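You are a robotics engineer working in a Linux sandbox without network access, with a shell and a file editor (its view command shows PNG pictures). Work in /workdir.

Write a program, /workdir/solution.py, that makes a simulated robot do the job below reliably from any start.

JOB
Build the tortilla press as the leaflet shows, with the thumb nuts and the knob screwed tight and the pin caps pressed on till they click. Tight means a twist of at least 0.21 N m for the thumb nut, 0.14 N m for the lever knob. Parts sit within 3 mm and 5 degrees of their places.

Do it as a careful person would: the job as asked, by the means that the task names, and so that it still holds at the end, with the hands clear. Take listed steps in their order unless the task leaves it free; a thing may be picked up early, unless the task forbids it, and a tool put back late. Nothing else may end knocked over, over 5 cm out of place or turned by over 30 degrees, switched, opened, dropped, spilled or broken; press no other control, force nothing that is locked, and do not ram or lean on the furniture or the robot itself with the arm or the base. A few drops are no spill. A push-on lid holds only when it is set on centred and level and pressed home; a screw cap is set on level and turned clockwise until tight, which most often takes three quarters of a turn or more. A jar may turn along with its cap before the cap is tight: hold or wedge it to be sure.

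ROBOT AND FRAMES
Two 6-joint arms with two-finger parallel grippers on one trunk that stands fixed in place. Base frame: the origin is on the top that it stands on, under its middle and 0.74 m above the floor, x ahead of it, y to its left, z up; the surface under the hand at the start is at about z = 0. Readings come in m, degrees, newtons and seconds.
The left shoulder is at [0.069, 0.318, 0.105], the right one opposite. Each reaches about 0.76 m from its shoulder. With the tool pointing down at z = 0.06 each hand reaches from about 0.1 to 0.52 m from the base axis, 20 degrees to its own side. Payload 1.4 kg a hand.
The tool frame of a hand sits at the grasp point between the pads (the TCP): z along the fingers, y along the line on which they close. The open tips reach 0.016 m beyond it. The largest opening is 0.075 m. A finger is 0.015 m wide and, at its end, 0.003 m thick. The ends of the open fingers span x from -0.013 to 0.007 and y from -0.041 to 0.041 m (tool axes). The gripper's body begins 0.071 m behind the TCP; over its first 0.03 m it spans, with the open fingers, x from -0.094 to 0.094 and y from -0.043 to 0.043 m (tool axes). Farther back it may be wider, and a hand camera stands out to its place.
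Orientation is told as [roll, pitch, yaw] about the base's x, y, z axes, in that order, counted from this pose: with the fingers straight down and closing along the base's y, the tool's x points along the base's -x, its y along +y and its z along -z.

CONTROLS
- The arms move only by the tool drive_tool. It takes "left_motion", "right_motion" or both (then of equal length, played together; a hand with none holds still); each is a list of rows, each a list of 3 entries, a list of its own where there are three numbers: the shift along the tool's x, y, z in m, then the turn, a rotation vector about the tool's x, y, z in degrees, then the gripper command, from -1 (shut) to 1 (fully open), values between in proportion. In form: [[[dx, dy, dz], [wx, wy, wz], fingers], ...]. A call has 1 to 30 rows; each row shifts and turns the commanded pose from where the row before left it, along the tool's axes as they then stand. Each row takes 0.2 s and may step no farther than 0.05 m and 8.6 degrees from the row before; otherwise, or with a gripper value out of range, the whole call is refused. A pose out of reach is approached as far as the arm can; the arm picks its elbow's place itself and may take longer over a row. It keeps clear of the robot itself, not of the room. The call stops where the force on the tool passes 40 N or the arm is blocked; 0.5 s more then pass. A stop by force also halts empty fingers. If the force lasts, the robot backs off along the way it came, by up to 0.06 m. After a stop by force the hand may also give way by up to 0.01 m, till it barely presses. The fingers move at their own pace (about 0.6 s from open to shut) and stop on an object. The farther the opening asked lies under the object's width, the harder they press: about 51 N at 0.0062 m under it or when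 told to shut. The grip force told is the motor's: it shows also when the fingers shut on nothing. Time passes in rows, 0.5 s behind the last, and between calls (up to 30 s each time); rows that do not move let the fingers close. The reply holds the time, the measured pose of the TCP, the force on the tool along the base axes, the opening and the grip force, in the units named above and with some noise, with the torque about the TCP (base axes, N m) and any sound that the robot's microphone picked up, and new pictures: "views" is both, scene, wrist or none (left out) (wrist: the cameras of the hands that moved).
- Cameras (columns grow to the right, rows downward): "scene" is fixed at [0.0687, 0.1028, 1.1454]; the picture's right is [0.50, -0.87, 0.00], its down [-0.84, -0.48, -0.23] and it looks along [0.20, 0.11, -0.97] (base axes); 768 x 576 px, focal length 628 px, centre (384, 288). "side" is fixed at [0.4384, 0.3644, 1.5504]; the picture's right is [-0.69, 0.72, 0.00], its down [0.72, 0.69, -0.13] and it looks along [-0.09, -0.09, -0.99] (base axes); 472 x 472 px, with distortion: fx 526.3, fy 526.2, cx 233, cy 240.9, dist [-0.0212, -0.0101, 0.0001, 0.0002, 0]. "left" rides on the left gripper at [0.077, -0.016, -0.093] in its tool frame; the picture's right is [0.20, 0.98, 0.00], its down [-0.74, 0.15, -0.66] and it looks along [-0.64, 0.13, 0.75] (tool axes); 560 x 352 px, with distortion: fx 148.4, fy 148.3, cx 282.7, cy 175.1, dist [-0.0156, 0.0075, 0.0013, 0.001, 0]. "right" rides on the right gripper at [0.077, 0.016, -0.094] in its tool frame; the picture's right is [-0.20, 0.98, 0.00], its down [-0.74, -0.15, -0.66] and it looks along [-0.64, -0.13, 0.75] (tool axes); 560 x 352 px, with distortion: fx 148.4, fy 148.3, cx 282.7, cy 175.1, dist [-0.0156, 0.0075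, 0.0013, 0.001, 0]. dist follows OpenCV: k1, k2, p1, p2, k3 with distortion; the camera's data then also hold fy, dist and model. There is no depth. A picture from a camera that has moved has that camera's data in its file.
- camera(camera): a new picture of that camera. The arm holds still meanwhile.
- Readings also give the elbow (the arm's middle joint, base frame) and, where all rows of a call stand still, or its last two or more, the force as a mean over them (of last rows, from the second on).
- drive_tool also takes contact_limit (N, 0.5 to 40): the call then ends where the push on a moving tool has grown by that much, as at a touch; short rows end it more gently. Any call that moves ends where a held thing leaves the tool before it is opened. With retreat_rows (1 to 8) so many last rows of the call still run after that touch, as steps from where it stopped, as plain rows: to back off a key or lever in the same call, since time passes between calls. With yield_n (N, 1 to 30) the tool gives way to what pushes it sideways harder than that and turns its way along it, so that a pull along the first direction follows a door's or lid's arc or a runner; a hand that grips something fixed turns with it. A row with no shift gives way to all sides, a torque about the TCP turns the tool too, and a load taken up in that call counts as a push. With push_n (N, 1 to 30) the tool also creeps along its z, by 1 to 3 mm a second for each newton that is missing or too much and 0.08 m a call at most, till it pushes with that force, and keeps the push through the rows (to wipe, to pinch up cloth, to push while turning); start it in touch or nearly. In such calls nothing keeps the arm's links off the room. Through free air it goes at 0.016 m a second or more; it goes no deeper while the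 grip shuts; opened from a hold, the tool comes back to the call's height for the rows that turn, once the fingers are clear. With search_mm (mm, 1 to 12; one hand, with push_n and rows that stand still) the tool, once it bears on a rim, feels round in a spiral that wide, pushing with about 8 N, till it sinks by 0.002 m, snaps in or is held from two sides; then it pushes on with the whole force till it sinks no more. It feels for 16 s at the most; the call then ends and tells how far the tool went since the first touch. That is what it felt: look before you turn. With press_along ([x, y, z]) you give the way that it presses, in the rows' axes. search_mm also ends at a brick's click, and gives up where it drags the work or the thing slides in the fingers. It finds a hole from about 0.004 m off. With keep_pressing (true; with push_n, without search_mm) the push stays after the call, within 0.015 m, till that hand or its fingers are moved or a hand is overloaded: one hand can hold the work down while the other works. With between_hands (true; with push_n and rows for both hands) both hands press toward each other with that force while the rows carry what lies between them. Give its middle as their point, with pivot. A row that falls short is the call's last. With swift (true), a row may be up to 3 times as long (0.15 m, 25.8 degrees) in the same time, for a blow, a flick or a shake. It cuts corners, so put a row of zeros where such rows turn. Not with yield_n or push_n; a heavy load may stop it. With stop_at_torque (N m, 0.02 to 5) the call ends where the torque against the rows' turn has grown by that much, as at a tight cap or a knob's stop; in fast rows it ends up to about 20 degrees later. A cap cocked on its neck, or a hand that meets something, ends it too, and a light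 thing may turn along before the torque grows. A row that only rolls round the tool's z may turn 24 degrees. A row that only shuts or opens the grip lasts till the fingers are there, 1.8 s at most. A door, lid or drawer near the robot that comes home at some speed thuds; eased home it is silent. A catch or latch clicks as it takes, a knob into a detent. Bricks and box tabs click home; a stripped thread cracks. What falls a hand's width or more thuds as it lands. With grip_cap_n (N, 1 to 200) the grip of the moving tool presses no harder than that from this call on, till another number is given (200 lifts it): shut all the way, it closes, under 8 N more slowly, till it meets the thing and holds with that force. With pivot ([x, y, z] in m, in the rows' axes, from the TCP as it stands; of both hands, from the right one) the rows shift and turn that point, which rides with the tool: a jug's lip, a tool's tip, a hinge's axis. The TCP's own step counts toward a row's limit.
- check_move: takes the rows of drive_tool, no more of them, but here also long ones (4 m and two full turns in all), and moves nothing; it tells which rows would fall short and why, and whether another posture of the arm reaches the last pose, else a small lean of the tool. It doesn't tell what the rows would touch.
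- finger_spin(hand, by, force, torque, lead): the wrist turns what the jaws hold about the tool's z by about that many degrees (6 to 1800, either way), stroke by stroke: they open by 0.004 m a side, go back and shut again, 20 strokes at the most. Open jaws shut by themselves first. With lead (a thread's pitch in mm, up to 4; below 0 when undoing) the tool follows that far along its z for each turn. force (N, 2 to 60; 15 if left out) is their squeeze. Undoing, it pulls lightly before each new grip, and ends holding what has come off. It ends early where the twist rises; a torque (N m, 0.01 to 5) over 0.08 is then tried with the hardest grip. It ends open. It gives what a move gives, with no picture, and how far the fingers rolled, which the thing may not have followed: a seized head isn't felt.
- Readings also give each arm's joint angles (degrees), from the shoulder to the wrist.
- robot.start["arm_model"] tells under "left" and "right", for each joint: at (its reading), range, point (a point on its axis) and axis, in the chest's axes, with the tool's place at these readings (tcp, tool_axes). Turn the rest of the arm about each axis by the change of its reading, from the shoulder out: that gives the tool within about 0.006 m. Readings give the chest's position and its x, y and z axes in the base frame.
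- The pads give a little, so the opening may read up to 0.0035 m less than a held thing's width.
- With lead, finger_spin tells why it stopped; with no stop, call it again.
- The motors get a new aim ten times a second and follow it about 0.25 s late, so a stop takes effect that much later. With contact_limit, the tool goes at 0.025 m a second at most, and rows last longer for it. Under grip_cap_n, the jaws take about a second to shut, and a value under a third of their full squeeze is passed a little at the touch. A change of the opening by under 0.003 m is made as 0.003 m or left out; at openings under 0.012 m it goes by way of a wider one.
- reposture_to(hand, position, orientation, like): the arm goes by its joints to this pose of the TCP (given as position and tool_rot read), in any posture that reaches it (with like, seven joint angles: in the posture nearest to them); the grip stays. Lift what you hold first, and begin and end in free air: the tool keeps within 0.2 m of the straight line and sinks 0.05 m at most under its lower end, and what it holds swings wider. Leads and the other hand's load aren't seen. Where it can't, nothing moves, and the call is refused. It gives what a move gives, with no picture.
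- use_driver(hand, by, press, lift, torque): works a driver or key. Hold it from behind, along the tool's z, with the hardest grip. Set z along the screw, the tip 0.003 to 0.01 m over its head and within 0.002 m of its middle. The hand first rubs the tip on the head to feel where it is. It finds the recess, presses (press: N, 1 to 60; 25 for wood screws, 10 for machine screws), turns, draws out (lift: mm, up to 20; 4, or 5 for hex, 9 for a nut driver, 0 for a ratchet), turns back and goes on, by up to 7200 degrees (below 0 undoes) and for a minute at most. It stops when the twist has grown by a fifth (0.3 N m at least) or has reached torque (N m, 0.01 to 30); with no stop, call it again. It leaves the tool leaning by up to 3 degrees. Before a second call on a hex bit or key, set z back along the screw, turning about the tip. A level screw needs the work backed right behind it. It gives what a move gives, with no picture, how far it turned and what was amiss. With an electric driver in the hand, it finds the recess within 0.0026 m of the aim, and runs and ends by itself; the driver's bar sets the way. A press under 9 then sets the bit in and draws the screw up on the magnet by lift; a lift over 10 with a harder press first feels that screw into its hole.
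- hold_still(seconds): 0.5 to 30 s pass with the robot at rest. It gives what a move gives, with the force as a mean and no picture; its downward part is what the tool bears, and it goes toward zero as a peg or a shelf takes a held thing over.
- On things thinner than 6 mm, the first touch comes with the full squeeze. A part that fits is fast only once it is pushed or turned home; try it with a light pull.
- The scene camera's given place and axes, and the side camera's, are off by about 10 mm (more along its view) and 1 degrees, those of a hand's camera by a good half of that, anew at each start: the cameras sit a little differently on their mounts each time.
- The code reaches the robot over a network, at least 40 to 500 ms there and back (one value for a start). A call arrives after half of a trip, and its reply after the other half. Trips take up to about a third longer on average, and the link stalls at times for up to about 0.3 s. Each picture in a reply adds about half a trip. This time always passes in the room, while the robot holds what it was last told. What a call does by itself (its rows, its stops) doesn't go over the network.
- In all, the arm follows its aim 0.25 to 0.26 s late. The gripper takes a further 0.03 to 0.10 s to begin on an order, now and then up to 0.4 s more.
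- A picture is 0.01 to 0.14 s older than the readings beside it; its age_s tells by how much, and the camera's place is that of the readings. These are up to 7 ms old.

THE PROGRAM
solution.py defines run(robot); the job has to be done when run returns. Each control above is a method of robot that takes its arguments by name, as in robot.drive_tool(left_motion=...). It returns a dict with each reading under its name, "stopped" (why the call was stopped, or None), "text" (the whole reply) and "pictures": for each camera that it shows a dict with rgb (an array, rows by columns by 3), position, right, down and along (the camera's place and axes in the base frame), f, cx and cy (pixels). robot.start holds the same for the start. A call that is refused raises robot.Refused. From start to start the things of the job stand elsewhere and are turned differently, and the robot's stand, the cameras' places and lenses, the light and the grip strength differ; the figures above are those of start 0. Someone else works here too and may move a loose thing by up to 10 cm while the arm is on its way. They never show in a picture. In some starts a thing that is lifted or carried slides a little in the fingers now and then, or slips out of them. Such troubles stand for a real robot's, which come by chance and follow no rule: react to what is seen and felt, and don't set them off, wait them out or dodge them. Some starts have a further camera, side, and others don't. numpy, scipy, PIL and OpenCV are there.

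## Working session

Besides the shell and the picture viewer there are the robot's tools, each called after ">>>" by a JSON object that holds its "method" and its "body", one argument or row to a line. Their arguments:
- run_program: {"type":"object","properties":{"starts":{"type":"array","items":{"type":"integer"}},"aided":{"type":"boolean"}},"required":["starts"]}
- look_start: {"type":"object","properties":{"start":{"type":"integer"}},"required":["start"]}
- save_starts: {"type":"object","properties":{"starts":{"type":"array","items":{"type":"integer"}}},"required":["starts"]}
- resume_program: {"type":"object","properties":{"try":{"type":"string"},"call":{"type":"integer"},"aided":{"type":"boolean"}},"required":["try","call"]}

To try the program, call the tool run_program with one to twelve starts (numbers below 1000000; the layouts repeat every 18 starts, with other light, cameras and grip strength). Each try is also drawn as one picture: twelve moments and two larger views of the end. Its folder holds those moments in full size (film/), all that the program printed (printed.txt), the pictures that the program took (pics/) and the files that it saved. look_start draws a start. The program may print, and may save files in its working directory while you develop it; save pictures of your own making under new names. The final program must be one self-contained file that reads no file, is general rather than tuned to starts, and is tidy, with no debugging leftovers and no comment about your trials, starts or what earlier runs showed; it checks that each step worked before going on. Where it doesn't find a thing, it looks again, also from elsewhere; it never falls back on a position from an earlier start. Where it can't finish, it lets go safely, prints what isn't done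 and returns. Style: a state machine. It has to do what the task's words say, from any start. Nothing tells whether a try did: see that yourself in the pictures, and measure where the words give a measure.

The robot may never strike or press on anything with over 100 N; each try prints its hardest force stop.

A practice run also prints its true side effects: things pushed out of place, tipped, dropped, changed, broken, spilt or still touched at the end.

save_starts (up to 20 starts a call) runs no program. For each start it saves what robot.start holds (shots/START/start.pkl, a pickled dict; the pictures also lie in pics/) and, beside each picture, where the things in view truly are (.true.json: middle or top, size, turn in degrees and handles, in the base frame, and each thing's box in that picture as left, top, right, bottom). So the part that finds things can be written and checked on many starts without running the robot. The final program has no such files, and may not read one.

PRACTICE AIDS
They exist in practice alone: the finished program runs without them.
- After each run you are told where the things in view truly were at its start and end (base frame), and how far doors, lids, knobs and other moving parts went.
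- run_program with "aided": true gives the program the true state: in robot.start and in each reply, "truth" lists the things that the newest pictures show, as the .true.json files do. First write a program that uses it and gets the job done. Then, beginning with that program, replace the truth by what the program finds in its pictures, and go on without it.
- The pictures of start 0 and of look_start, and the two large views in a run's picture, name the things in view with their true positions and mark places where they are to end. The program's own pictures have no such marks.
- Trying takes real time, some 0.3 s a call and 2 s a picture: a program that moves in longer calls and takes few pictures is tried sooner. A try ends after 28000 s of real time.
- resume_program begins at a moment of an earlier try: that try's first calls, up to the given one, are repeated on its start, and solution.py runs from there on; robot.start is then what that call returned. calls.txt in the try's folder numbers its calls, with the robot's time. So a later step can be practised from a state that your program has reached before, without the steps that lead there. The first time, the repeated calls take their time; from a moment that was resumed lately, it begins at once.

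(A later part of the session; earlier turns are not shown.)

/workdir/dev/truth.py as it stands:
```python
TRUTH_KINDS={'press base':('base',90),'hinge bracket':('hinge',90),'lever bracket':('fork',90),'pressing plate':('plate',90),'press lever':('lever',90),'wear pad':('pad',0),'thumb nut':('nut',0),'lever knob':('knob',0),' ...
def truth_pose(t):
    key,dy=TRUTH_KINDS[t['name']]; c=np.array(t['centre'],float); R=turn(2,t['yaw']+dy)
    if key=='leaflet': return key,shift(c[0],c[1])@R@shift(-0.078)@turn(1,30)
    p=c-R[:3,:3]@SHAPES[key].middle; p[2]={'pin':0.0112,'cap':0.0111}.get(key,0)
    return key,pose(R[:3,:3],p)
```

```bash
cd /workdir; wc -l src/*.py; cat dev/build.sh
```

```text
   127 src/s01_math.py
   287 src/s02_shapes.py
   227 src/s03_vision.py
   129 src/s04_belief.py
   203 src/s05_arm.py
   167 src/s06_space.py
    80 src/s07_grips.py
   234 src/s08_rig.py
   350 src/s09_search.py
   153 src/s10_plan.py
   143 src/s11_skills.py
  2100 total
#!/bin/bash
# usage: build.sh [dev files...]  -> solution.py = src + hook + dev files ; no args = final
cd /workdir
cat src/s*.py > solution.py
if [ $# -gt 0 ]; then cat dev/truth.py dev/hook.py >> solution.py; for f in "$@"; do cat dev/$f >> solution.py; done; fi
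python -m py_compile solution.py && wc -l solution.py
```

```bash
cd /workdir; cat src/s07_grips.py src/s10_plan.py
```

```text
# ---------------------------------------------------------------------------------------------
# How each kind of part is gripped, lies and goes into its place
# ---------------------------------------------------------------------------------------------

Grip = namedtuple("Grip", "pose cost")
Handling = namedtuple("Handling", "width grips turns seat_turns way travel keys")


def pinch(point, leans, depth, yaw=0, cost=0.0, best_lean=0):
    """Grips that close along y turned by yaw, with point (mm) that far beyond the TCP."""
    return [Grip(shift(*np.array(point) * MM) @ turn(2, yaw) @ turn(1, lean) @ DOWN @ shift(z=-depth * MM),
                 cost + ((lean - best_lean) / 45) ** 2) for lean in leans]


def both_ways(point, leans, depth, yaw=0, **options):
    return pinch(point, leans, depth, yaw, **options) + pinch(point, leans, depth, yaw + 180, **options)


LEANS = range(-60, 46, 15)
FINE_LEANS = range(-36, 37, 9)
ONCE, TWICE, ALL_ROUND = turn(2, [0]), turn(2, [0, 180]), turn(2, np.arange(0, 360, 15))
EIGHT_FLATS, ANY_ROLL = turn(1, np.arange(0, 360, 45)), turn(1, np.arange(0, 360, 15))
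HANDLING = {
    "fork": Handling(0.0374, pinch((0, 0, 75), LEANS, 2) + pinch((0, 0, 56), (-90, -75, -60), 2),
                     TWICE, TWICE, Z, 0.022, [(0, FORK_STUD_Y, 0), (0, -FORK_STUD_Y, 0)]),
    "hinge": Handling(0.0374, pinch((0, 0, 33), LEANS, 2),
                      TWICE, TWICE, Z, 0.022, [(0, HINGE_STUD_Y, 0), (0, -HINGE_STUD_Y, 0)]),
    "plate": Handling(0.028, both_ways((7.5, 0, 34), LEANS, 3),
                      ONCE, ONCE, Z, 0.038, [(PLATE_HOLE_X, 0, 20), (0, 0, 0)]),
    "lever": Handling(0.028, [grip for x in (0, -30, 30, -60, 60, -85)
                              for grip in both_ways((x, 0, 12), LEANS, 8, cost=(x / 50) ** 2)],
                      ONCE, ONCE, Z, 0.03, [(LEVER_HOLE_X, 0, 0), (0, 0, 0)]),
    "pad": Handling(0.028, pinch((0, 0, 11), FINE_LEANS, 10),
                    TWICE, TWICE, Z, 0.018, [(25, 0, 0), (-25, 0, 0)]),
    "nut": Handling(0.027, pinch((0, 0, 11), FINE_LEANS, 10.5), ALL_ROUND, ALL_ROUND, Z, 0.018, [(0, 0, 0)]),
    "knob": Handling(0.035, pinch((0, 0, 23), LEANS, 6), ALL_ROUND, ALL_ROUND, Z, 0.016, [(0, 0, 0)]),
    "pin": Handling(0.0214, both_ways((0, 10.5, 0), FINE_LEANS, 10.5, yaw=90),
                    EIGHT_FLATS, ANY_ROLL, Y, 0.058, [(0, -SHANK, 0)]),
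    "cap": Handling(0.0219, both_ways((0, -2, 0), FINE_LEANS, 10.5, yaw=90),
                    EIGHT_FLATS, ANY_ROLL, -Y, 0.02, [(0, CAP_HALF, 0)]),
}

SCREWED = ("nut", "knob")
HOLDS = {"pin": both_ways((0, 10.5, 0), range(-90, 91, 15), 10.5, yaw=90),
         "cap": both_ways((0, -2, 0), range(-90, 91, 15), 10.5, yaw=90)}

MASSES = {"plate": 0.53, "fork": 0.32, "hinge": 0.27, "lever": 0.12, "nut": 0.055, "pin": 0.05,
          "pad": 0.04, "knob": 0.03, "cap": 0.01}
CENTRES_OF_MASS = {"plate": (0.0075, 0, 0.015), "fork": (0, 0, 0.026), "hinge": (0, 0, 0.01)}


def at(x=0, y=0, z=0):
    return shift(x * MM, y * MM, z * MM)


# The leaflet's steps: each part with its place on a part that is already there.
Step = namedtuple("Step", "name kind anchor seat")
LEAFLET = [
    Step("lever bracket", "fork", "base", at(FORK_X, 0, BOARD_TOP)),
    Step("hinge bracket", "hinge", "base", at(HINGE_X, 0, BOARD_TOP)),
    *(Step(f"thumb nut {n}", "nut", "base", at(x, y, BOARD_TOP + FOOT)) for n, (x, y) in enumerate(STUDS, 1)),
    Step("plate", "plate", "base", at(0, 0, BOARD_TOP)),
    Step("hinge pin", "pin", "hinge bracket", at(0, EAR_OUTSIDE, HINGE_HOLE_Z)),
    Step("hinge cap", "cap", "hinge bracket", at(0, -EAR_OUTSIDE - CAP_HALF, HINGE_HOLE_Z)),
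    Step("wear pad", "pad", "plate", at(PEGS_X, 0, RIB_TOP)),
    Step("lever", "lever", "base", at(FORK_X - LEVER_HOLE_X, 0, BOARD_TOP + RIB_TOP + PAD_TOP)),
    Step("lever pin", "pin", "lever bracket", at(0, EAR_OUTSIDE, FORK_HOLE_Z)),
    Step("lever cap", "cap", "lever bracket", at(0, -EAR_OUTSIDE - CAP_HALF, FORK_HOLE_Z)),
    Step("knob", "knob", "lever", at(LEVER_STUD_X, 0, LEVER_TOP)),
]


def grip_poses(kind):
    return np.array([grip.pose for grip in HANDLING[kind].grips])


def grip_costs(kind):
    return np.array([grip.cost for grip in HANDLING[kind].grips])


# ---------------------------------------------------------------------------------------------
# Choosing hands, grips and places
# ---------------------------------------------------------------------------------------------

HOVER = 0.035
WIDE, NARROW = 0.014, 0.007
STROKE_STEP = 12
SNAP_FORCE = 18.0

# grip: the hand in the thing's frame. way: along which it leaves. place: where the thing goes.
Move = namedtuple("Move", "cost arm thing grip way place is_relay")
Strokes = namedtuple("Strokes", "cost arm axis grip sweep")
Options = namedtuple("Options", "poses ways costs")


def cheapest(poses, ways, costs):
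    """Keeps the cheapest option in each row."""
    rows, best = np.arange(len(costs)), costs.argmin(1)
    return Options(poses[rows, best], np.broadcast_to(ways, costs.shape + (3,))[rows, best], costs[rows, best])


def yielding(arm, qs, way):
    """A cost for how far the aims must lie beyond the hand to press along way."""
    aims = qs + joint_torques(qs, [(6, PINCH, way * SNAP_FORCE)]) * (1 / NM_PER_DEGREE + arm.joints.sag)
    lead = norm((chain(aims)[-1] - chain(qs)[-1])[:, :3, 3])
    return 2 * (lead / 0.1) ** 2 + 5 * ramp(arm.slack(aims), 2, -4)


class Planner(Finder):
    def room(self, arm, opening, without, alone=False):
        """An empty hand's space with the other arm parked, or left out."""
        space, other = self.space(arm, opening, without, carrying=False), self.other(arm)
        space.other = None if alone else other.balls(self.parking(other), FULL_OPENING)
        return space

    def rate_picks(self, arm, thing, T):
        """For each grip, the best way to take a thing lying at T: from above, or along the fingers."""
        how = HANDLING[thing.kind]
        space = self.room(arm, how.width + WIDE, [thing])
        poses = T @ how.turns @ grip_poses(thing.kind)[:, None]
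        ways = np.concatenate([np.broadcast_to(Z, poses.shape[:2] + (3,)), -poses[..., :3, 2]], 1)
        poses = np.concatenate([poses, poses], 1)
        return cheapest(poses, ways, space.rate(poses, ways, HOVER) + 2 * (1 - ways[..., 2]) + 1e3 * (ways[..., 2] < 0.6))

    def rate_puts(self, arm, thing, T, pin=None):
        """For each grip, the best way to bring a thing to T; a cap needs the other hand on its pin."""
        how = HANDLING[thing.kind]
        poses, way = T @ how.seat_turns @ grip_poses(thing.kind)[:, None], T[:3, :3] @ how.way
        costs = self.room(arm, how.width + NARROW, [thing], pin).rate(poses, way, how.travel)
        if pin:
            good = np.isfinite(costs)
            costs[good] += self.rate_pairs(arm, poses[good], pin)[1].min(0, initial=np.inf)
        return cheapest(poses, way, costs)

    def rate_holds(self, arm, thing):
        """The ways to take hold of a pin's head or a cap where it sits."""
        space = self.room(arm, HANDLING[thing.kind].width + WIDE, [thing], alone=True)
        poses = thing.pose @ ANY_ROLL @ np.array([grip.pose for grip in HOLDS[thing.kind]])[:, None]
        costs = space.rate(poses, -poses[..., :3, 2], HOVER)
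        return poses[np.isfinite(costs)], costs[np.isfinite(costs)]

    def rate_pairs(self, arm, poses, pin):
        """The other hand's holds on a pin, and the cost of each with each of this hand's poses at the cap."""
        other, way = self.other(arm), pin.pose[:3, 1]
        if not len(poses) or arm.side * way[1] > 0:
            return [], np.zeros((0, len(poses)))
        holds, costs = self.rate_holds(other, pin)
        if not len(holds):
            return [], np.zeros((0, len(poses)))
        qs, other_qs = arm.solve(poses), other.solve(holds)
        balls, (others, radii) = arm.balls(qs, 0.03), other.balls(other_qs, 0.03)
        gaps = np.array([ball_clearance(*balls, centres, radii) for centres in others])
        costs = (costs + yielding(other, other_qs, -way))[:, None] + yielding(arm, qs, way)
        return holds, np.where(gaps > 0.004, costs + 3 * ramp(gaps, 0.025, 0) ** 2, np.inf)

    def plan_move(self, things, T, pin=None):
        """The best move of one of things to T, or else to a place from which it can go on to T."""
        puts = {arm: self.rate_puts(arm, things[0], T, pin) for arm in self.arms}
        picks = {(thing, arm): self.rate_picks(arm, thing, thing.pose) for thing in things for arm in self.arms}
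        move = min((self.join(arm, thing, picks[thing, arm], puts[arm]) for thing, arm in picks),
                   key=lambda move: move.cost)
        if move.cost > 6:
            for thing in things:
                relay = self.plan_relay(thing, {arm: picks[thing, arm] for arm in self.arms}, puts)
                move = relay if relay and relay.cost + 2 < move.cost else move
        if move.cost > 100:
            raise Trouble(f"no grip takes the {things[0].kind} to its place")
        return move

    def join(self, arm, thing, picks, puts):
        costs = picks.costs + puts.costs + grip_costs(thing.kind)
        i = costs.argmin()
        grip = inv(thing.pose) @ picks.poses[i]
        return Move(costs[i], arm, thing, grip, picks.ways[i], puts.poses[i] @ inv(grip), False)

    def vacant_spots(self, thing):
        """Poses at which a thing could lie on the table, and how far from everything else."""
        cells = grid(np.arange(80) * 0.01, np.arange(-100, 100) * 0.01, [0.005])
        gaps = np.minimum((self.walls - cells @ WALL_WAYS.T).min(1), cells[:, 0])
        for shape, T in [(t.shape, t.pose) for t in self.things if t is not thing] + [(STAND, np.eye(4))]:
            for height in (0, 0.03):
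                gaps = np.minimum(gaps, shape_distance(shape, apply(inv(T), cells + Z * height)))
        random = np.random.default_rng(len(self.belief.frames) + int(self.reply["t"]))
        spots = stands(random.uniform((0.05, -0.7, 0), (0.62, 0.7, 360), (12000, 3))) @ GUISES[thing.kind].lying
        body = grid(*(np.linspace(a, b, 2 + int((b - a) / 0.02)) for a, b in zip(thing.shape.low[:2], thing.shape.high)), [0])
        i, j = np.moveaxis(np.rint(apply(spots, body)[..., :2] / 0.01).astype(int), -1, 0)
        room = gaps.reshape(80, 200)[np.clip(i, 0, 79), np.clip(j + 100, 0, 199)].min(1)
        return spots[room > 0.015], room[room > 0.015]

    def plan_relay(self, thing, picks, puts):
        """A move to a free place on the table, where some hand can take the thing anew."""
        spots, room = self.vacant_spots(thing)
        turns = HANDLING[thing.kind].turns
        poses = turns[turns[:, 2, 2] > 0.99][::1 + len(turns) // 12] @ grip_poses(thing.kind)[:, None]
        spots, room = (values[:300000 // poses[..., 0, 0].size] for values in (spots, room))
        first, second = [], []
        for arm in self.arms:
            into, tools = inv(arm.foot.pose), spots[:, None, None] @ poses
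            slack = np.minimum(*(arm.slack(unchain(into @ shift(z=z) @ tools) - arm.joints.offsets) for z in (0, HOVER)))
            costs = 2 * ramp(slack.max(2), 12, 0) ** 2 + 1e3 * (slack.max(2) < 3) + grip_costs(thing.kind)
            first.append((costs + picks[arm].costs).min(1))
            second.append((costs + puts[arm].costs).min(1))
        extras = 2 * ramp(room, 0.045, 0.01) ** 2 + 2 * norm(spots[:, :3, 3] - thing.centre)
        hopes = np.min(first, 0) + np.min(second, 0) + extras
        best = None
        for i in np.argsort(hopes)[:25]:
            if hopes[i] > (best.cost - 0.7 if best else 100):
                break
            there = {arm: self.rate_picks(arm, thing, spots[i]) for arm in self.arms}
            move = min((self.join(arm, thing, picks[arm], there[arm]) for arm in self.arms), key=lambda m: m.cost)
            cost = move.cost + extras[i] + min(self.join(arm, thing, there[arm], puts[arm]).cost for arm in self.arms)
            if cost < (best.cost if best else 100):
                best = move._replace(cost=cost, is_relay=True)
        return best

    def plan_strokes(self, thing, T):
        """The hand and grip that can turn a part at its seat T farthest in one stroke."""
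        plans = []
        for arm in self.arms:
            axes, grips = T @ turn(2, -np.arange(0, 360, STROKE_STEP)), grip_poses(thing.kind)
            space = self.room(arm, HANDLING[thing.kind].width + WIDE, [thing])
            free = space.rate(axes @ grips[:, None], Z, 0.02) < 2.6
            runs = np.stack([np.roll(free, -k, 1) for k in range(len(axes))], -1).cumprod(-1).sum(-1)
            for grip, run, cost in zip(grips, runs, grip_costs(thing.kind)):
                sweep = min(run.max() - 1, 15) * STROKE_STEP
                if sweep > 0:
                    start = (run.argmax() + (run.max() - 1 - sweep // STROKE_STEP) // 2) % len(axes)
                    plans.append(Strokes(200 / sweep + cost, arm, axes[start], grip, sweep))
        if not plans:
            raise Trouble(f"no hand can turn the {thing.kind}")
        return min(plans, key=lambda plan: plan.cost)
```

```bash
cd /workdir; cat src/s08_rig.py src/s11_skills.py
```

```text
# ---------------------------------------------------------------------------------------------
# Moving and looking
# ---------------------------------------------------------------------------------------------

SHUT = 0.0
STICTION = np.array([0.7, 1.3, 0.9, 1.5, 1.5, 1.5])
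FADING = np.linspace(1, 0, 14) * np.resize((1, -1), 14)
GOOD_FIT = 0.2


def raised(T, height, way=Z):
    return pose(None, way * height) @ T


def quiet_dither(q):
    """A joint wiggle that frees every joint from its friction and moves the TCP least."""
    wiggles = grid(*[(1, -1)] * 6) * STICTION
    motion = wiggles @ body_jacobian(q).T * (1, 1, 1, 0.03, 0.03, 0.03)
    return wiggles[norm(motion).argmin()]


class Rig:
    """The robot and what it believes about the room."""

    def __init__(self, robot):
        self.robot, self.reply = robot, robot.start
        self.belief = Belief()
        self.arms = [Arm(self.belief, name, robot.start) for name in SIDES]
        self.things = []
        balls = [arm.balls(arm.q, arm.width) for arm in self.arms]
        self.walls = np.max([(centres @ WALL_WAYS.T + radii[:, None]).max(0) for centres, radii in balls], 0)

    def other(self, arm):
        return self.arms[arm is self.arms[0]]

    def space(self, arm, opening=None, without=(), carrying=True):
        other = self.other(arm)
        solids = [(t.shape, t.pose) for t in self.things if t is not arm.held and t not in without]
        load = (arm.held.shape, arm.held.local) if arm.held and carrying else None
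        opening = arm.width if opening is None else opening
        return Space(arm, opening, solids, self.walls, other.balls(other.q, other.width), load)

    def call(self, control, **arguments):
        try:
            self.reply = getattr(self.robot, control)(**arguments)
        except self.robot.Refused as refusal:
            raise Trouble(f"{control} was refused: {refusal}")
        for arm in self.arms:
            arm.take_reading(self.reply)
        return self.reply

    def drive(self, plans, **options):
        """Plays (aim, opening) lists, one for each arm given. Tells why it stopped, if it did."""
        count = max(map(len, plans.values()))
        for first in range(0, count, 30):
            motions = {}
            for arm, plan in plans.items():
                rows = motions[arm.name + "_motion"] = []
                for i in range(first, min(first + 30, count)):
                    aim, arm.opening = plan[min(i, len(plan) - 1)]
                    step = untwist(inv(arm.as_read(arm.aim)) @ arm.as_read(aim))
                    rows.append([step[:3].tolist(), (step[3:] / DEG).tolist(),
                                 float(np.clip(2 * arm.opening / FULL_OPENING - 1, -1, 1))])
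                    arm.aim = aim
            reply = self.call("drive_tool", **motions, **options)
            stopped = reply["stopped"] or ("as far as the arm can" in reply["text"] and "it fell short")
            if stopped:
                for arm in plans:
                    arm.aim, arm.aim_known = arm.q, False
                return stopped
        return None

    def rows_through(self, arm, qs, stride, opening=None, start=None):
        """A plan through joint angles in steps of at most stride (m), from the present aim."""
        plan, last = [], arm.aim if start is None else start
        for q in qs:
            fine = np.linspace(last, arm.command(q), 9)
            tools = chain(fine)[-1]
            steps = np.array([apart(a, b) for a, b in zip(tools, tools[1:])]).max(0) * 8
            count = int(np.ceil(max(steps[0] / stride, steps[1] / min(8.2, stride * 400), 1e-6)))
            plan += [(aim, arm.opening if opening is None else opening)
                     for aim in np.linspace(last, fine[-1], count + 1)[1:]]
            last = fine[-1]
        return plan

    def reach(self, arm, T):
        q = arm.solve(T)
        if not np.all(arm.slack(q) > -1):
            raise Trouble(f"the {arm.name} hand cannot reach there")
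        return q

    def line(self, arm, T):
        """Joint angles along the straight way from where the hand is to T."""
        count = 1 + int(apart(arm.hand.pose, T)[0] / 0.015)
        return self.reach(arm, between(arm.hand.pose, T, np.arange(1, count + 1) / count))

    def slide(self, arm, T, stride=0.01, **options):
        return self.drive({arm: self.rows_through(arm, self.line(arm, T), stride)}, **options)

    def set_fingers(self, arm, opening):
        if self.drive({arm: [(arm.aim, opening)] * 2}):
            raise Trouble("the fingers were stopped")

    def resume_aim(self, arm):
        """Tells the arm a pose outright, so that the relative rows start from a known one."""
        q = arm.command(arm.q)
        T = arm.as_read(q)
        angles = Rotation.from_matrix((T @ DOWN)[:3, :3]).as_euler("xyz", degrees=True)
        self.call("reposture_to", hand=arm.name, position=T[:3, 3].tolist(), orientation=angles.tolist(),
                  like=list(self.reply[arm.name + "_joint angles"]))
        arm.aim, arm.aim_known = q, True

    def travel(self, arm, q, opening=None):
        """Goes to joint angles through free air; the fingers change on the way."""
        if not arm.aim_known:
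            self.resume_aim(arm)
        space = self.space(arm, None if opening is None else max(opening, arm.width))
        path = space.route(arm.q, q)
        if path is None:
            raise Trouble(f"no free way for the {arm.name} arm")
        plan, last = [], arm.aim
        for a, b in zip(path, path[1:]):
            pieces = np.linspace(a, b, 2 + int(norm((b - a) * JOINT_PACE) / 22))
            gaps = space.clearance(np.linspace(a, b, 3 * len(pieces) - 2))
            for i, piece in enumerate(pieces[1:]):
                stride = np.clip(0.012 + gaps[3 * i:3 * i + 4].min(), 0.015, 0.035 if arm.held else 0.048)
                plan += self.rows_through(arm, [piece], stride, opening, last)
                last = plan[-1][0]
        stopped = self.drive({arm: plan})
        if stopped or np.abs(arm.q - q).max() > 10:
            arm.aim_known = False
            raise Trouble(f"the {arm.name} arm did not get through: {stopped}")

    def miss(self, arm, T):
        """How far the hand is from T; with a part in it, how far across its way that part's keys are."""
        if arm.held is None:
            return max(apart(arm.hand.pose, T)[0], apart(arm.hand.pose, T)[1] * 0.5 * MM)
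        how, error = HANDLING[arm.held.kind], inv(T @ arm.held.local) @ arm.held.pose
        keys = np.array(how.keys) * MM
        misses = (apply(error, keys) - keys) * (1 - 0.7 * np.abs(how.way))
        return max(norm(misses).max(), apart(arm.hand.pose, T)[1] * 0.5 * MM)

    def settle(self, arm, T, tolerance, tries=5):
        """Brings the hand to rest at T nearby, wiggling the joints out of their friction."""
        q = self.reach(arm, T)
        for _ in range(tries):
            if self.miss(arm, T) < tolerance:
                return True
            wiggle = quiet_dither(q)
            plan = self.rows_through(arm, self.line(arm, T), 0.01)[:-1]
            if self.drive({arm: plan + [(arm.command(q) + wiggle * share, arm.opening) for share in FADING]}):
                raise Trouble(f"the {arm.name} hand met something")
            arm.bias = np.clip(arm.bias + 0.8 * (q - arm.q), -4, 4)
        return self.miss(arm, T) < tolerance

    def screen(self, viewer, but=()):
        """A test for which points, given in a camera's frame, are hidden from it or nearly so."""
        into = inv(viewer.pose)
        solids = [(t.shape, into @ t.pose) for t in self.things if t not in but] + [(STAND, into)]
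        centres, radii = [], []
        for arm in self.arms:
            own = arm.camera is viewer
            balls = arm.balls(arm.q, arm.width)
            centres.append(apply(into, balls[0][:LINK_BALL_COUNT if own else None]))
            radii.append(balls[1][:LINK_BALL_COUNT if own else None])
            if own and arm.hand not in but:
                hand = into @ arm.hand.pose
                solids += [(FINGERS[s], hand @ shift(y=s * arm.width / 2)) for s in (-1, 1)] + [(PALM, hand)]
        centres, radii = np.vstack(centres), np.concatenate(radii)
        solids = [(shape, inv(T), apply(T, shape.middle), shape.radius + 0.002) for shape, T in solids]

        def hidden(points):
            far = norm(points)
            along = np.clip(points @ centres.T / far[:, None], 0, far[:, None])
            mask = ((centres ** 2).sum(1) - 2 * along * (points @ centres.T) / far[:, None] + along ** 2
                    < radii ** 2).any(1)
            for shape, U, middle, radius in solids:
                ahead = points @ middle / far
                near = ~mask & (middle @ middle - ahead ** 2 < radius ** 2) & (ahead - radius < far)
                if near.any():
                    mask[near] = shape.hides(U[:3, 3], apply(U, points[near]), 1 * MM)
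            return mask
        return hidden

    def leeway(self, thing):
        """How a thing may have moved unnoticed: in the fingers, or where it stands loose."""
        for arm in self.arms:
            if arm.held is thing:
                swing = 4 if thing.shape.radius > 0.03 else 0.3
                return thing.looseness((2.5, 0.2, 2.5), (0.4, swing, 0.4), arm.hand.pose @ shift(z=0.008))
        if thing.parent is None:
            return thing.looseness((2, 2, 0.1), (0.05, 0.05, 12 if thing.kind == "cap" else 1.5))
        return None

    def observe(self, picture, viewer, thing, leeway=None, plausible=lambda T: True):
        """Fits a thing, with all that is fitted to it, where it is expected; believes a good fit."""
        members = [thing] + [t for t in self.things if t.parent is thing]
        shape = thing.shape
        if len(members) > 1:
            shape = Shape()
            for member in members:
                shape.join(member.shape, inv(thing.pose) @ member.pose)
            shape.done()
        T, _, prior = self.belief.relation(viewer, thing)
        hidden = self.screen(viewer, members)
        fit, looser = fit_shape(picture, shape, T, prior, hidden), np.zeros((6, 6))
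        for freedom, margin in () if leeway is None else ((leeway, 0.01), (12 * leeway, 0.05)):
            moved = fit_shape(picture, shape, T, prior + freedom, hidden)
            if moved and moved.score > GOOD_FIT and moved.size > 25 and plausible(T @ twist(moved.offset)):
                gain = (moved.score - (fit.score if fit else 0) - margin) * moved.size
                if gain > 3 and evidence(moved, prior + freedom) > evidence(moved, prior) + 2:
                    fit, looser = moved, freedom
        if fit is None or fit.score < GOOD_FIT or fit.size < 15 or not plausible(T @ twist(fit.offset)):
            return None
        thing.blur(looser)
        self.belief.absorb(viewer, thing, fit)
        return fit

    def picture(self, camera):
        return Picture(self.robot.camera(camera=camera)["pictures"][camera])

    def wrist_picture(self, arm):
        """A picture from a hand's camera; the first ones also tell how the camera sits."""
        picture = self.picture(arm.name)
        if arm.finger_fits < 5 and arm.held is None:
            T, _, prior = self.belief.relation(arm.camera, arm.hand)
            fit = fit_shape(picture, draw_finger_lines(arm.side, arm.width), T, prior,
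                            self.screen(arm.camera, [arm.hand]))
            if fit and fit.score > 0.35:
                self.belief.absorb(arm.camera, arm.hand, fit)
                arm.finger_fits += 1
        return picture


# ---------------------------------------------------------------------------------------------
# Picking and placing
# ---------------------------------------------------------------------------------------------

THREAD_RUN, THREAD_PITCH = 0.006, 0.001


class Hands(Planner):
    def choose(self, things, goal, arms):
        """The cheapest arm, thing and grip that take one of things straight to goal."""
        choices = []
        for thing, arm in itertools.product(things, arms):
            how = HANDLING[thing.kind]
            space = self.space(arm, how.width + WIDE, without=[thing])
            space.other = None
            picks, pick_costs = rate_grips(space, thing.kind, thing.pose, how.turns, Z, HOVER)
            space.opening = how.width + NARROW
            if thing.kind in ("nut", "knob"):
                puts, put_costs, _ = rate_strokes(space, thing.kind, goal, how.travel)
            else:
                way = goal[:3, :3] @ how.way
                puts, put_costs = rate_grips(space, thing.kind, goal, how.seat_turns, way, how.travel)
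            costs = pick_costs + put_costs + [grip.cost for grip in how.grips]
            best = costs.argmin()
            if np.isfinite(costs[best]):
                grip = inv(thing.pose) @ picks[best]
                choices.append(Choice(costs[best], arm, thing, grip, inv(goal) @ puts[best] @ inv(grip)))
        return min(choices, default=None, key=lambda choice: choice.cost)

    def pick(self, arm, thing, grip):
        width = HANDLING[thing.kind].width
        self.travel(arm, self.reach(arm, raised(thing.pose @ grip, HOVER)), width + WIDE)
        if not self.look(arm, thing, others=3):
            raise Trouble(f"the {thing.kind} is not where it was")
        self.settle(arm, raised(thing.pose @ grip, HOVER * 0.8), 2 * MM, tries=2)
        self.look(arm, thing)
        self.slide(arm, raised(thing.pose @ grip, 0.003))
        self.settle(arm, thing.pose @ grip, 1 * MM, tries=3)
        self.set_fingers(arm, SHUT)
        if not -0.005 < arm.width - width < 0.003:
            raise Trouble(f"the fingers closed to {arm.width:.4f} on the {thing.kind}")
        slip = untwist(inv(arm.hand.pose) @ thing.pose @ grip) * (1, 0, 1, 0, 1, 0)
        thing.put(arm.hand, twist(slip) @ inv(grip), spread(0.01, 0.01))
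        thing.blur(thing.looseness((0.8, 0.3, 0.6), (0.7, 1.5, 0.7), arm.hand.pose @ shift(z=0.008)))
        centre = apply(thing.local, CENTRES_OF_MASS.get(thing.kind, thing.shape.middle))
        arm.held, arm.joints.load = thing, [(6, centre, MASSES[thing.kind] * GRAVITY)]
        self.slide(arm, raised(arm.hand.pose, HOVER))
        self.look(arm, thing)

    def holding_at(self, arm, T):
        return T @ inv(arm.held.local)

    def align(self, arm, anchor, seat, tolerance, *guides):
        """Looks and corrects until the held part stands at seat in anchor's frame."""
        for _ in range(3):
            self.look(arm, arm.held, anchor, *guides)
            T = self.holding_at(arm, anchor.pose @ seat)
            if self.miss(arm, T) < tolerance:
                return
            self.settle(arm, T, tolerance, tries=3)

    def ease(self, arm, T, rows=14):
        """Moves straight to T under a fading wiggle; tells how far short the hand stays."""
        start = arm.hand.pose
        qs = self.reach(arm, between(start, T, np.minimum(np.arange(1, rows + 5) / rows, 1)))
        shares = np.r_[np.resize((0.45, -0.45), rows), 0.35, -0.25, 0.12, 0]
        wiggle = quiet_dither(qs[0])
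        self.drive({arm: [(arm.command(q) + wiggle * share, arm.opening) for q, share in zip(qs, shares)]})
        return (T - arm.hand.pose)[:3, 3] @ unit((T - start)[:3, 3])

    def shove(self, arm, T, way, most, enough=1 * MM):
        """Works the hand along way to T, pushing up to most (N) where it sticks; tells what is left."""
        force, left = 0.0, (T - arm.hand.pose)[:3, 3] @ way
        while left > enough and force <= most:
            q = self.reach(arm, raised(T, min(0.012 - left, 0.002), way))
            wiggle, aims = quiet_dither(q), np.linspace(arm.aim, arm.command(q, force * way), 6)[1:]
            aims = np.vstack([aims, aims[-1:], aims[-1:], aims[-1:]])
            shares = (0.4, -0.4, 0.4, -0.4, 0.4, -0.3, 0.15, 0)
            if self.drive({arm: [(aim + wiggle * share, arm.opening) for aim, share in zip(aims, shares)]}):
                break
            before, left = left, (T - arm.hand.pose)[:3, 3] @ way
            force = force + 1.5 if before - left < 0.003 else max(force - 1, 0) if before - left > 0.008 else force
        return left

    def let_go(self, arm, parent, gap=NARROW):
        thing = arm.held
        thing.hand_to(parent)
        arm.held, arm.joints.load = None, []
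        aim = arm.command(arm.q)
        self.drive({arm: self.rows_through(arm, [arm.q], 0.01) + [(aim, SHUT)]
                    + [(aim, HANDLING[thing.kind].width + gap)] * 2})



    def press_together(self, pushes):
        """Pushes each hand along its way, harder and harder, until a snap is heard."""
        stands = {arm: arm.q for arm in pushes}

        def lean_in(force, rows):
            aims = {arm: arm.command(stands[arm], way * force) for arm, way in pushes.items()}
            return self.drive({arm: [(aim, arm.opening) for aim in np.linspace(arm.aim, aims[arm], rows + 1)[1:]]
                               + [(aims[arm], arm.opening)] * 2 for arm in pushes})

        snapped = False
        for force in (5, 10, 13, 15, 17, 19, 21):
            stopped = lean_in(force, 4)
            snapped = "snap" in self.reply["text"]
            if stopped or snapped:
                break
        lean_in(0, 8)
        return snapped or "snap" in self.reply["text"]

    def swing(self, arm, axis, grip, start, end, stride, opening):
        """A plan that turns the hand about the z of axis from one angle to another."""
        angles = np.linspace(start, end, 1 + int(np.ceil(abs(end - start) / stride)))[1:]
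        return [(arm.command(q), opening) for q in self.reach(arm, axis @ turn(2, angles) @ grip)]

    def screw(self, arm, axis, grip, sweep, tight):
        """Screws down the part in the hand; axis is its seat, turned as it is at a stroke's start."""
        opening = arm.width + WIDE
        turned = angle = 0.0

        def stroke(stride, length, **options):
            nonlocal turned, angle
            T = raised(axis, max(THREAD_RUN - turned / 360 * THREAD_PITCH, 0) - 0.5 * MM)
            if angle < -sweep + length / 2:
                back = self.swing(arm, raised(T, 1 * MM), grip, angle, 0, 18, opening)
                self.drive({arm: [(arm.aim, opening)] * 2 + back}, swift=True)
                angle = 0.0
            plan = self.swing(arm, T, grip, angle, max(angle - length, -sweep), stride, SHUT)
            stopped = self.drive({arm: [(arm.aim, SHUT)] + plan}, swift=stride > 8, **options)
            done = (angle - heading(inv(axis) @ arm.hand.pose @ inv(grip)) + 30) % 360 - 30
            turned, angle = turned + done, angle - done
            L('STROKE',round(done),round(turned),stopped); truth_report(self,'knob','nut')
            return stopped, done

        while turned < 3600 and not stroke(15, sweep, stop_at_torque=0.25, grip_cap_n=18)[0]:
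            pass
        for _ in range(8):
            stopped, done = stroke(2, 56, stop_at_torque=tight, grip_cap_n=200)
            if stopped and done < 12:
                return turned
        raise Trouble("it does not get tight")
```

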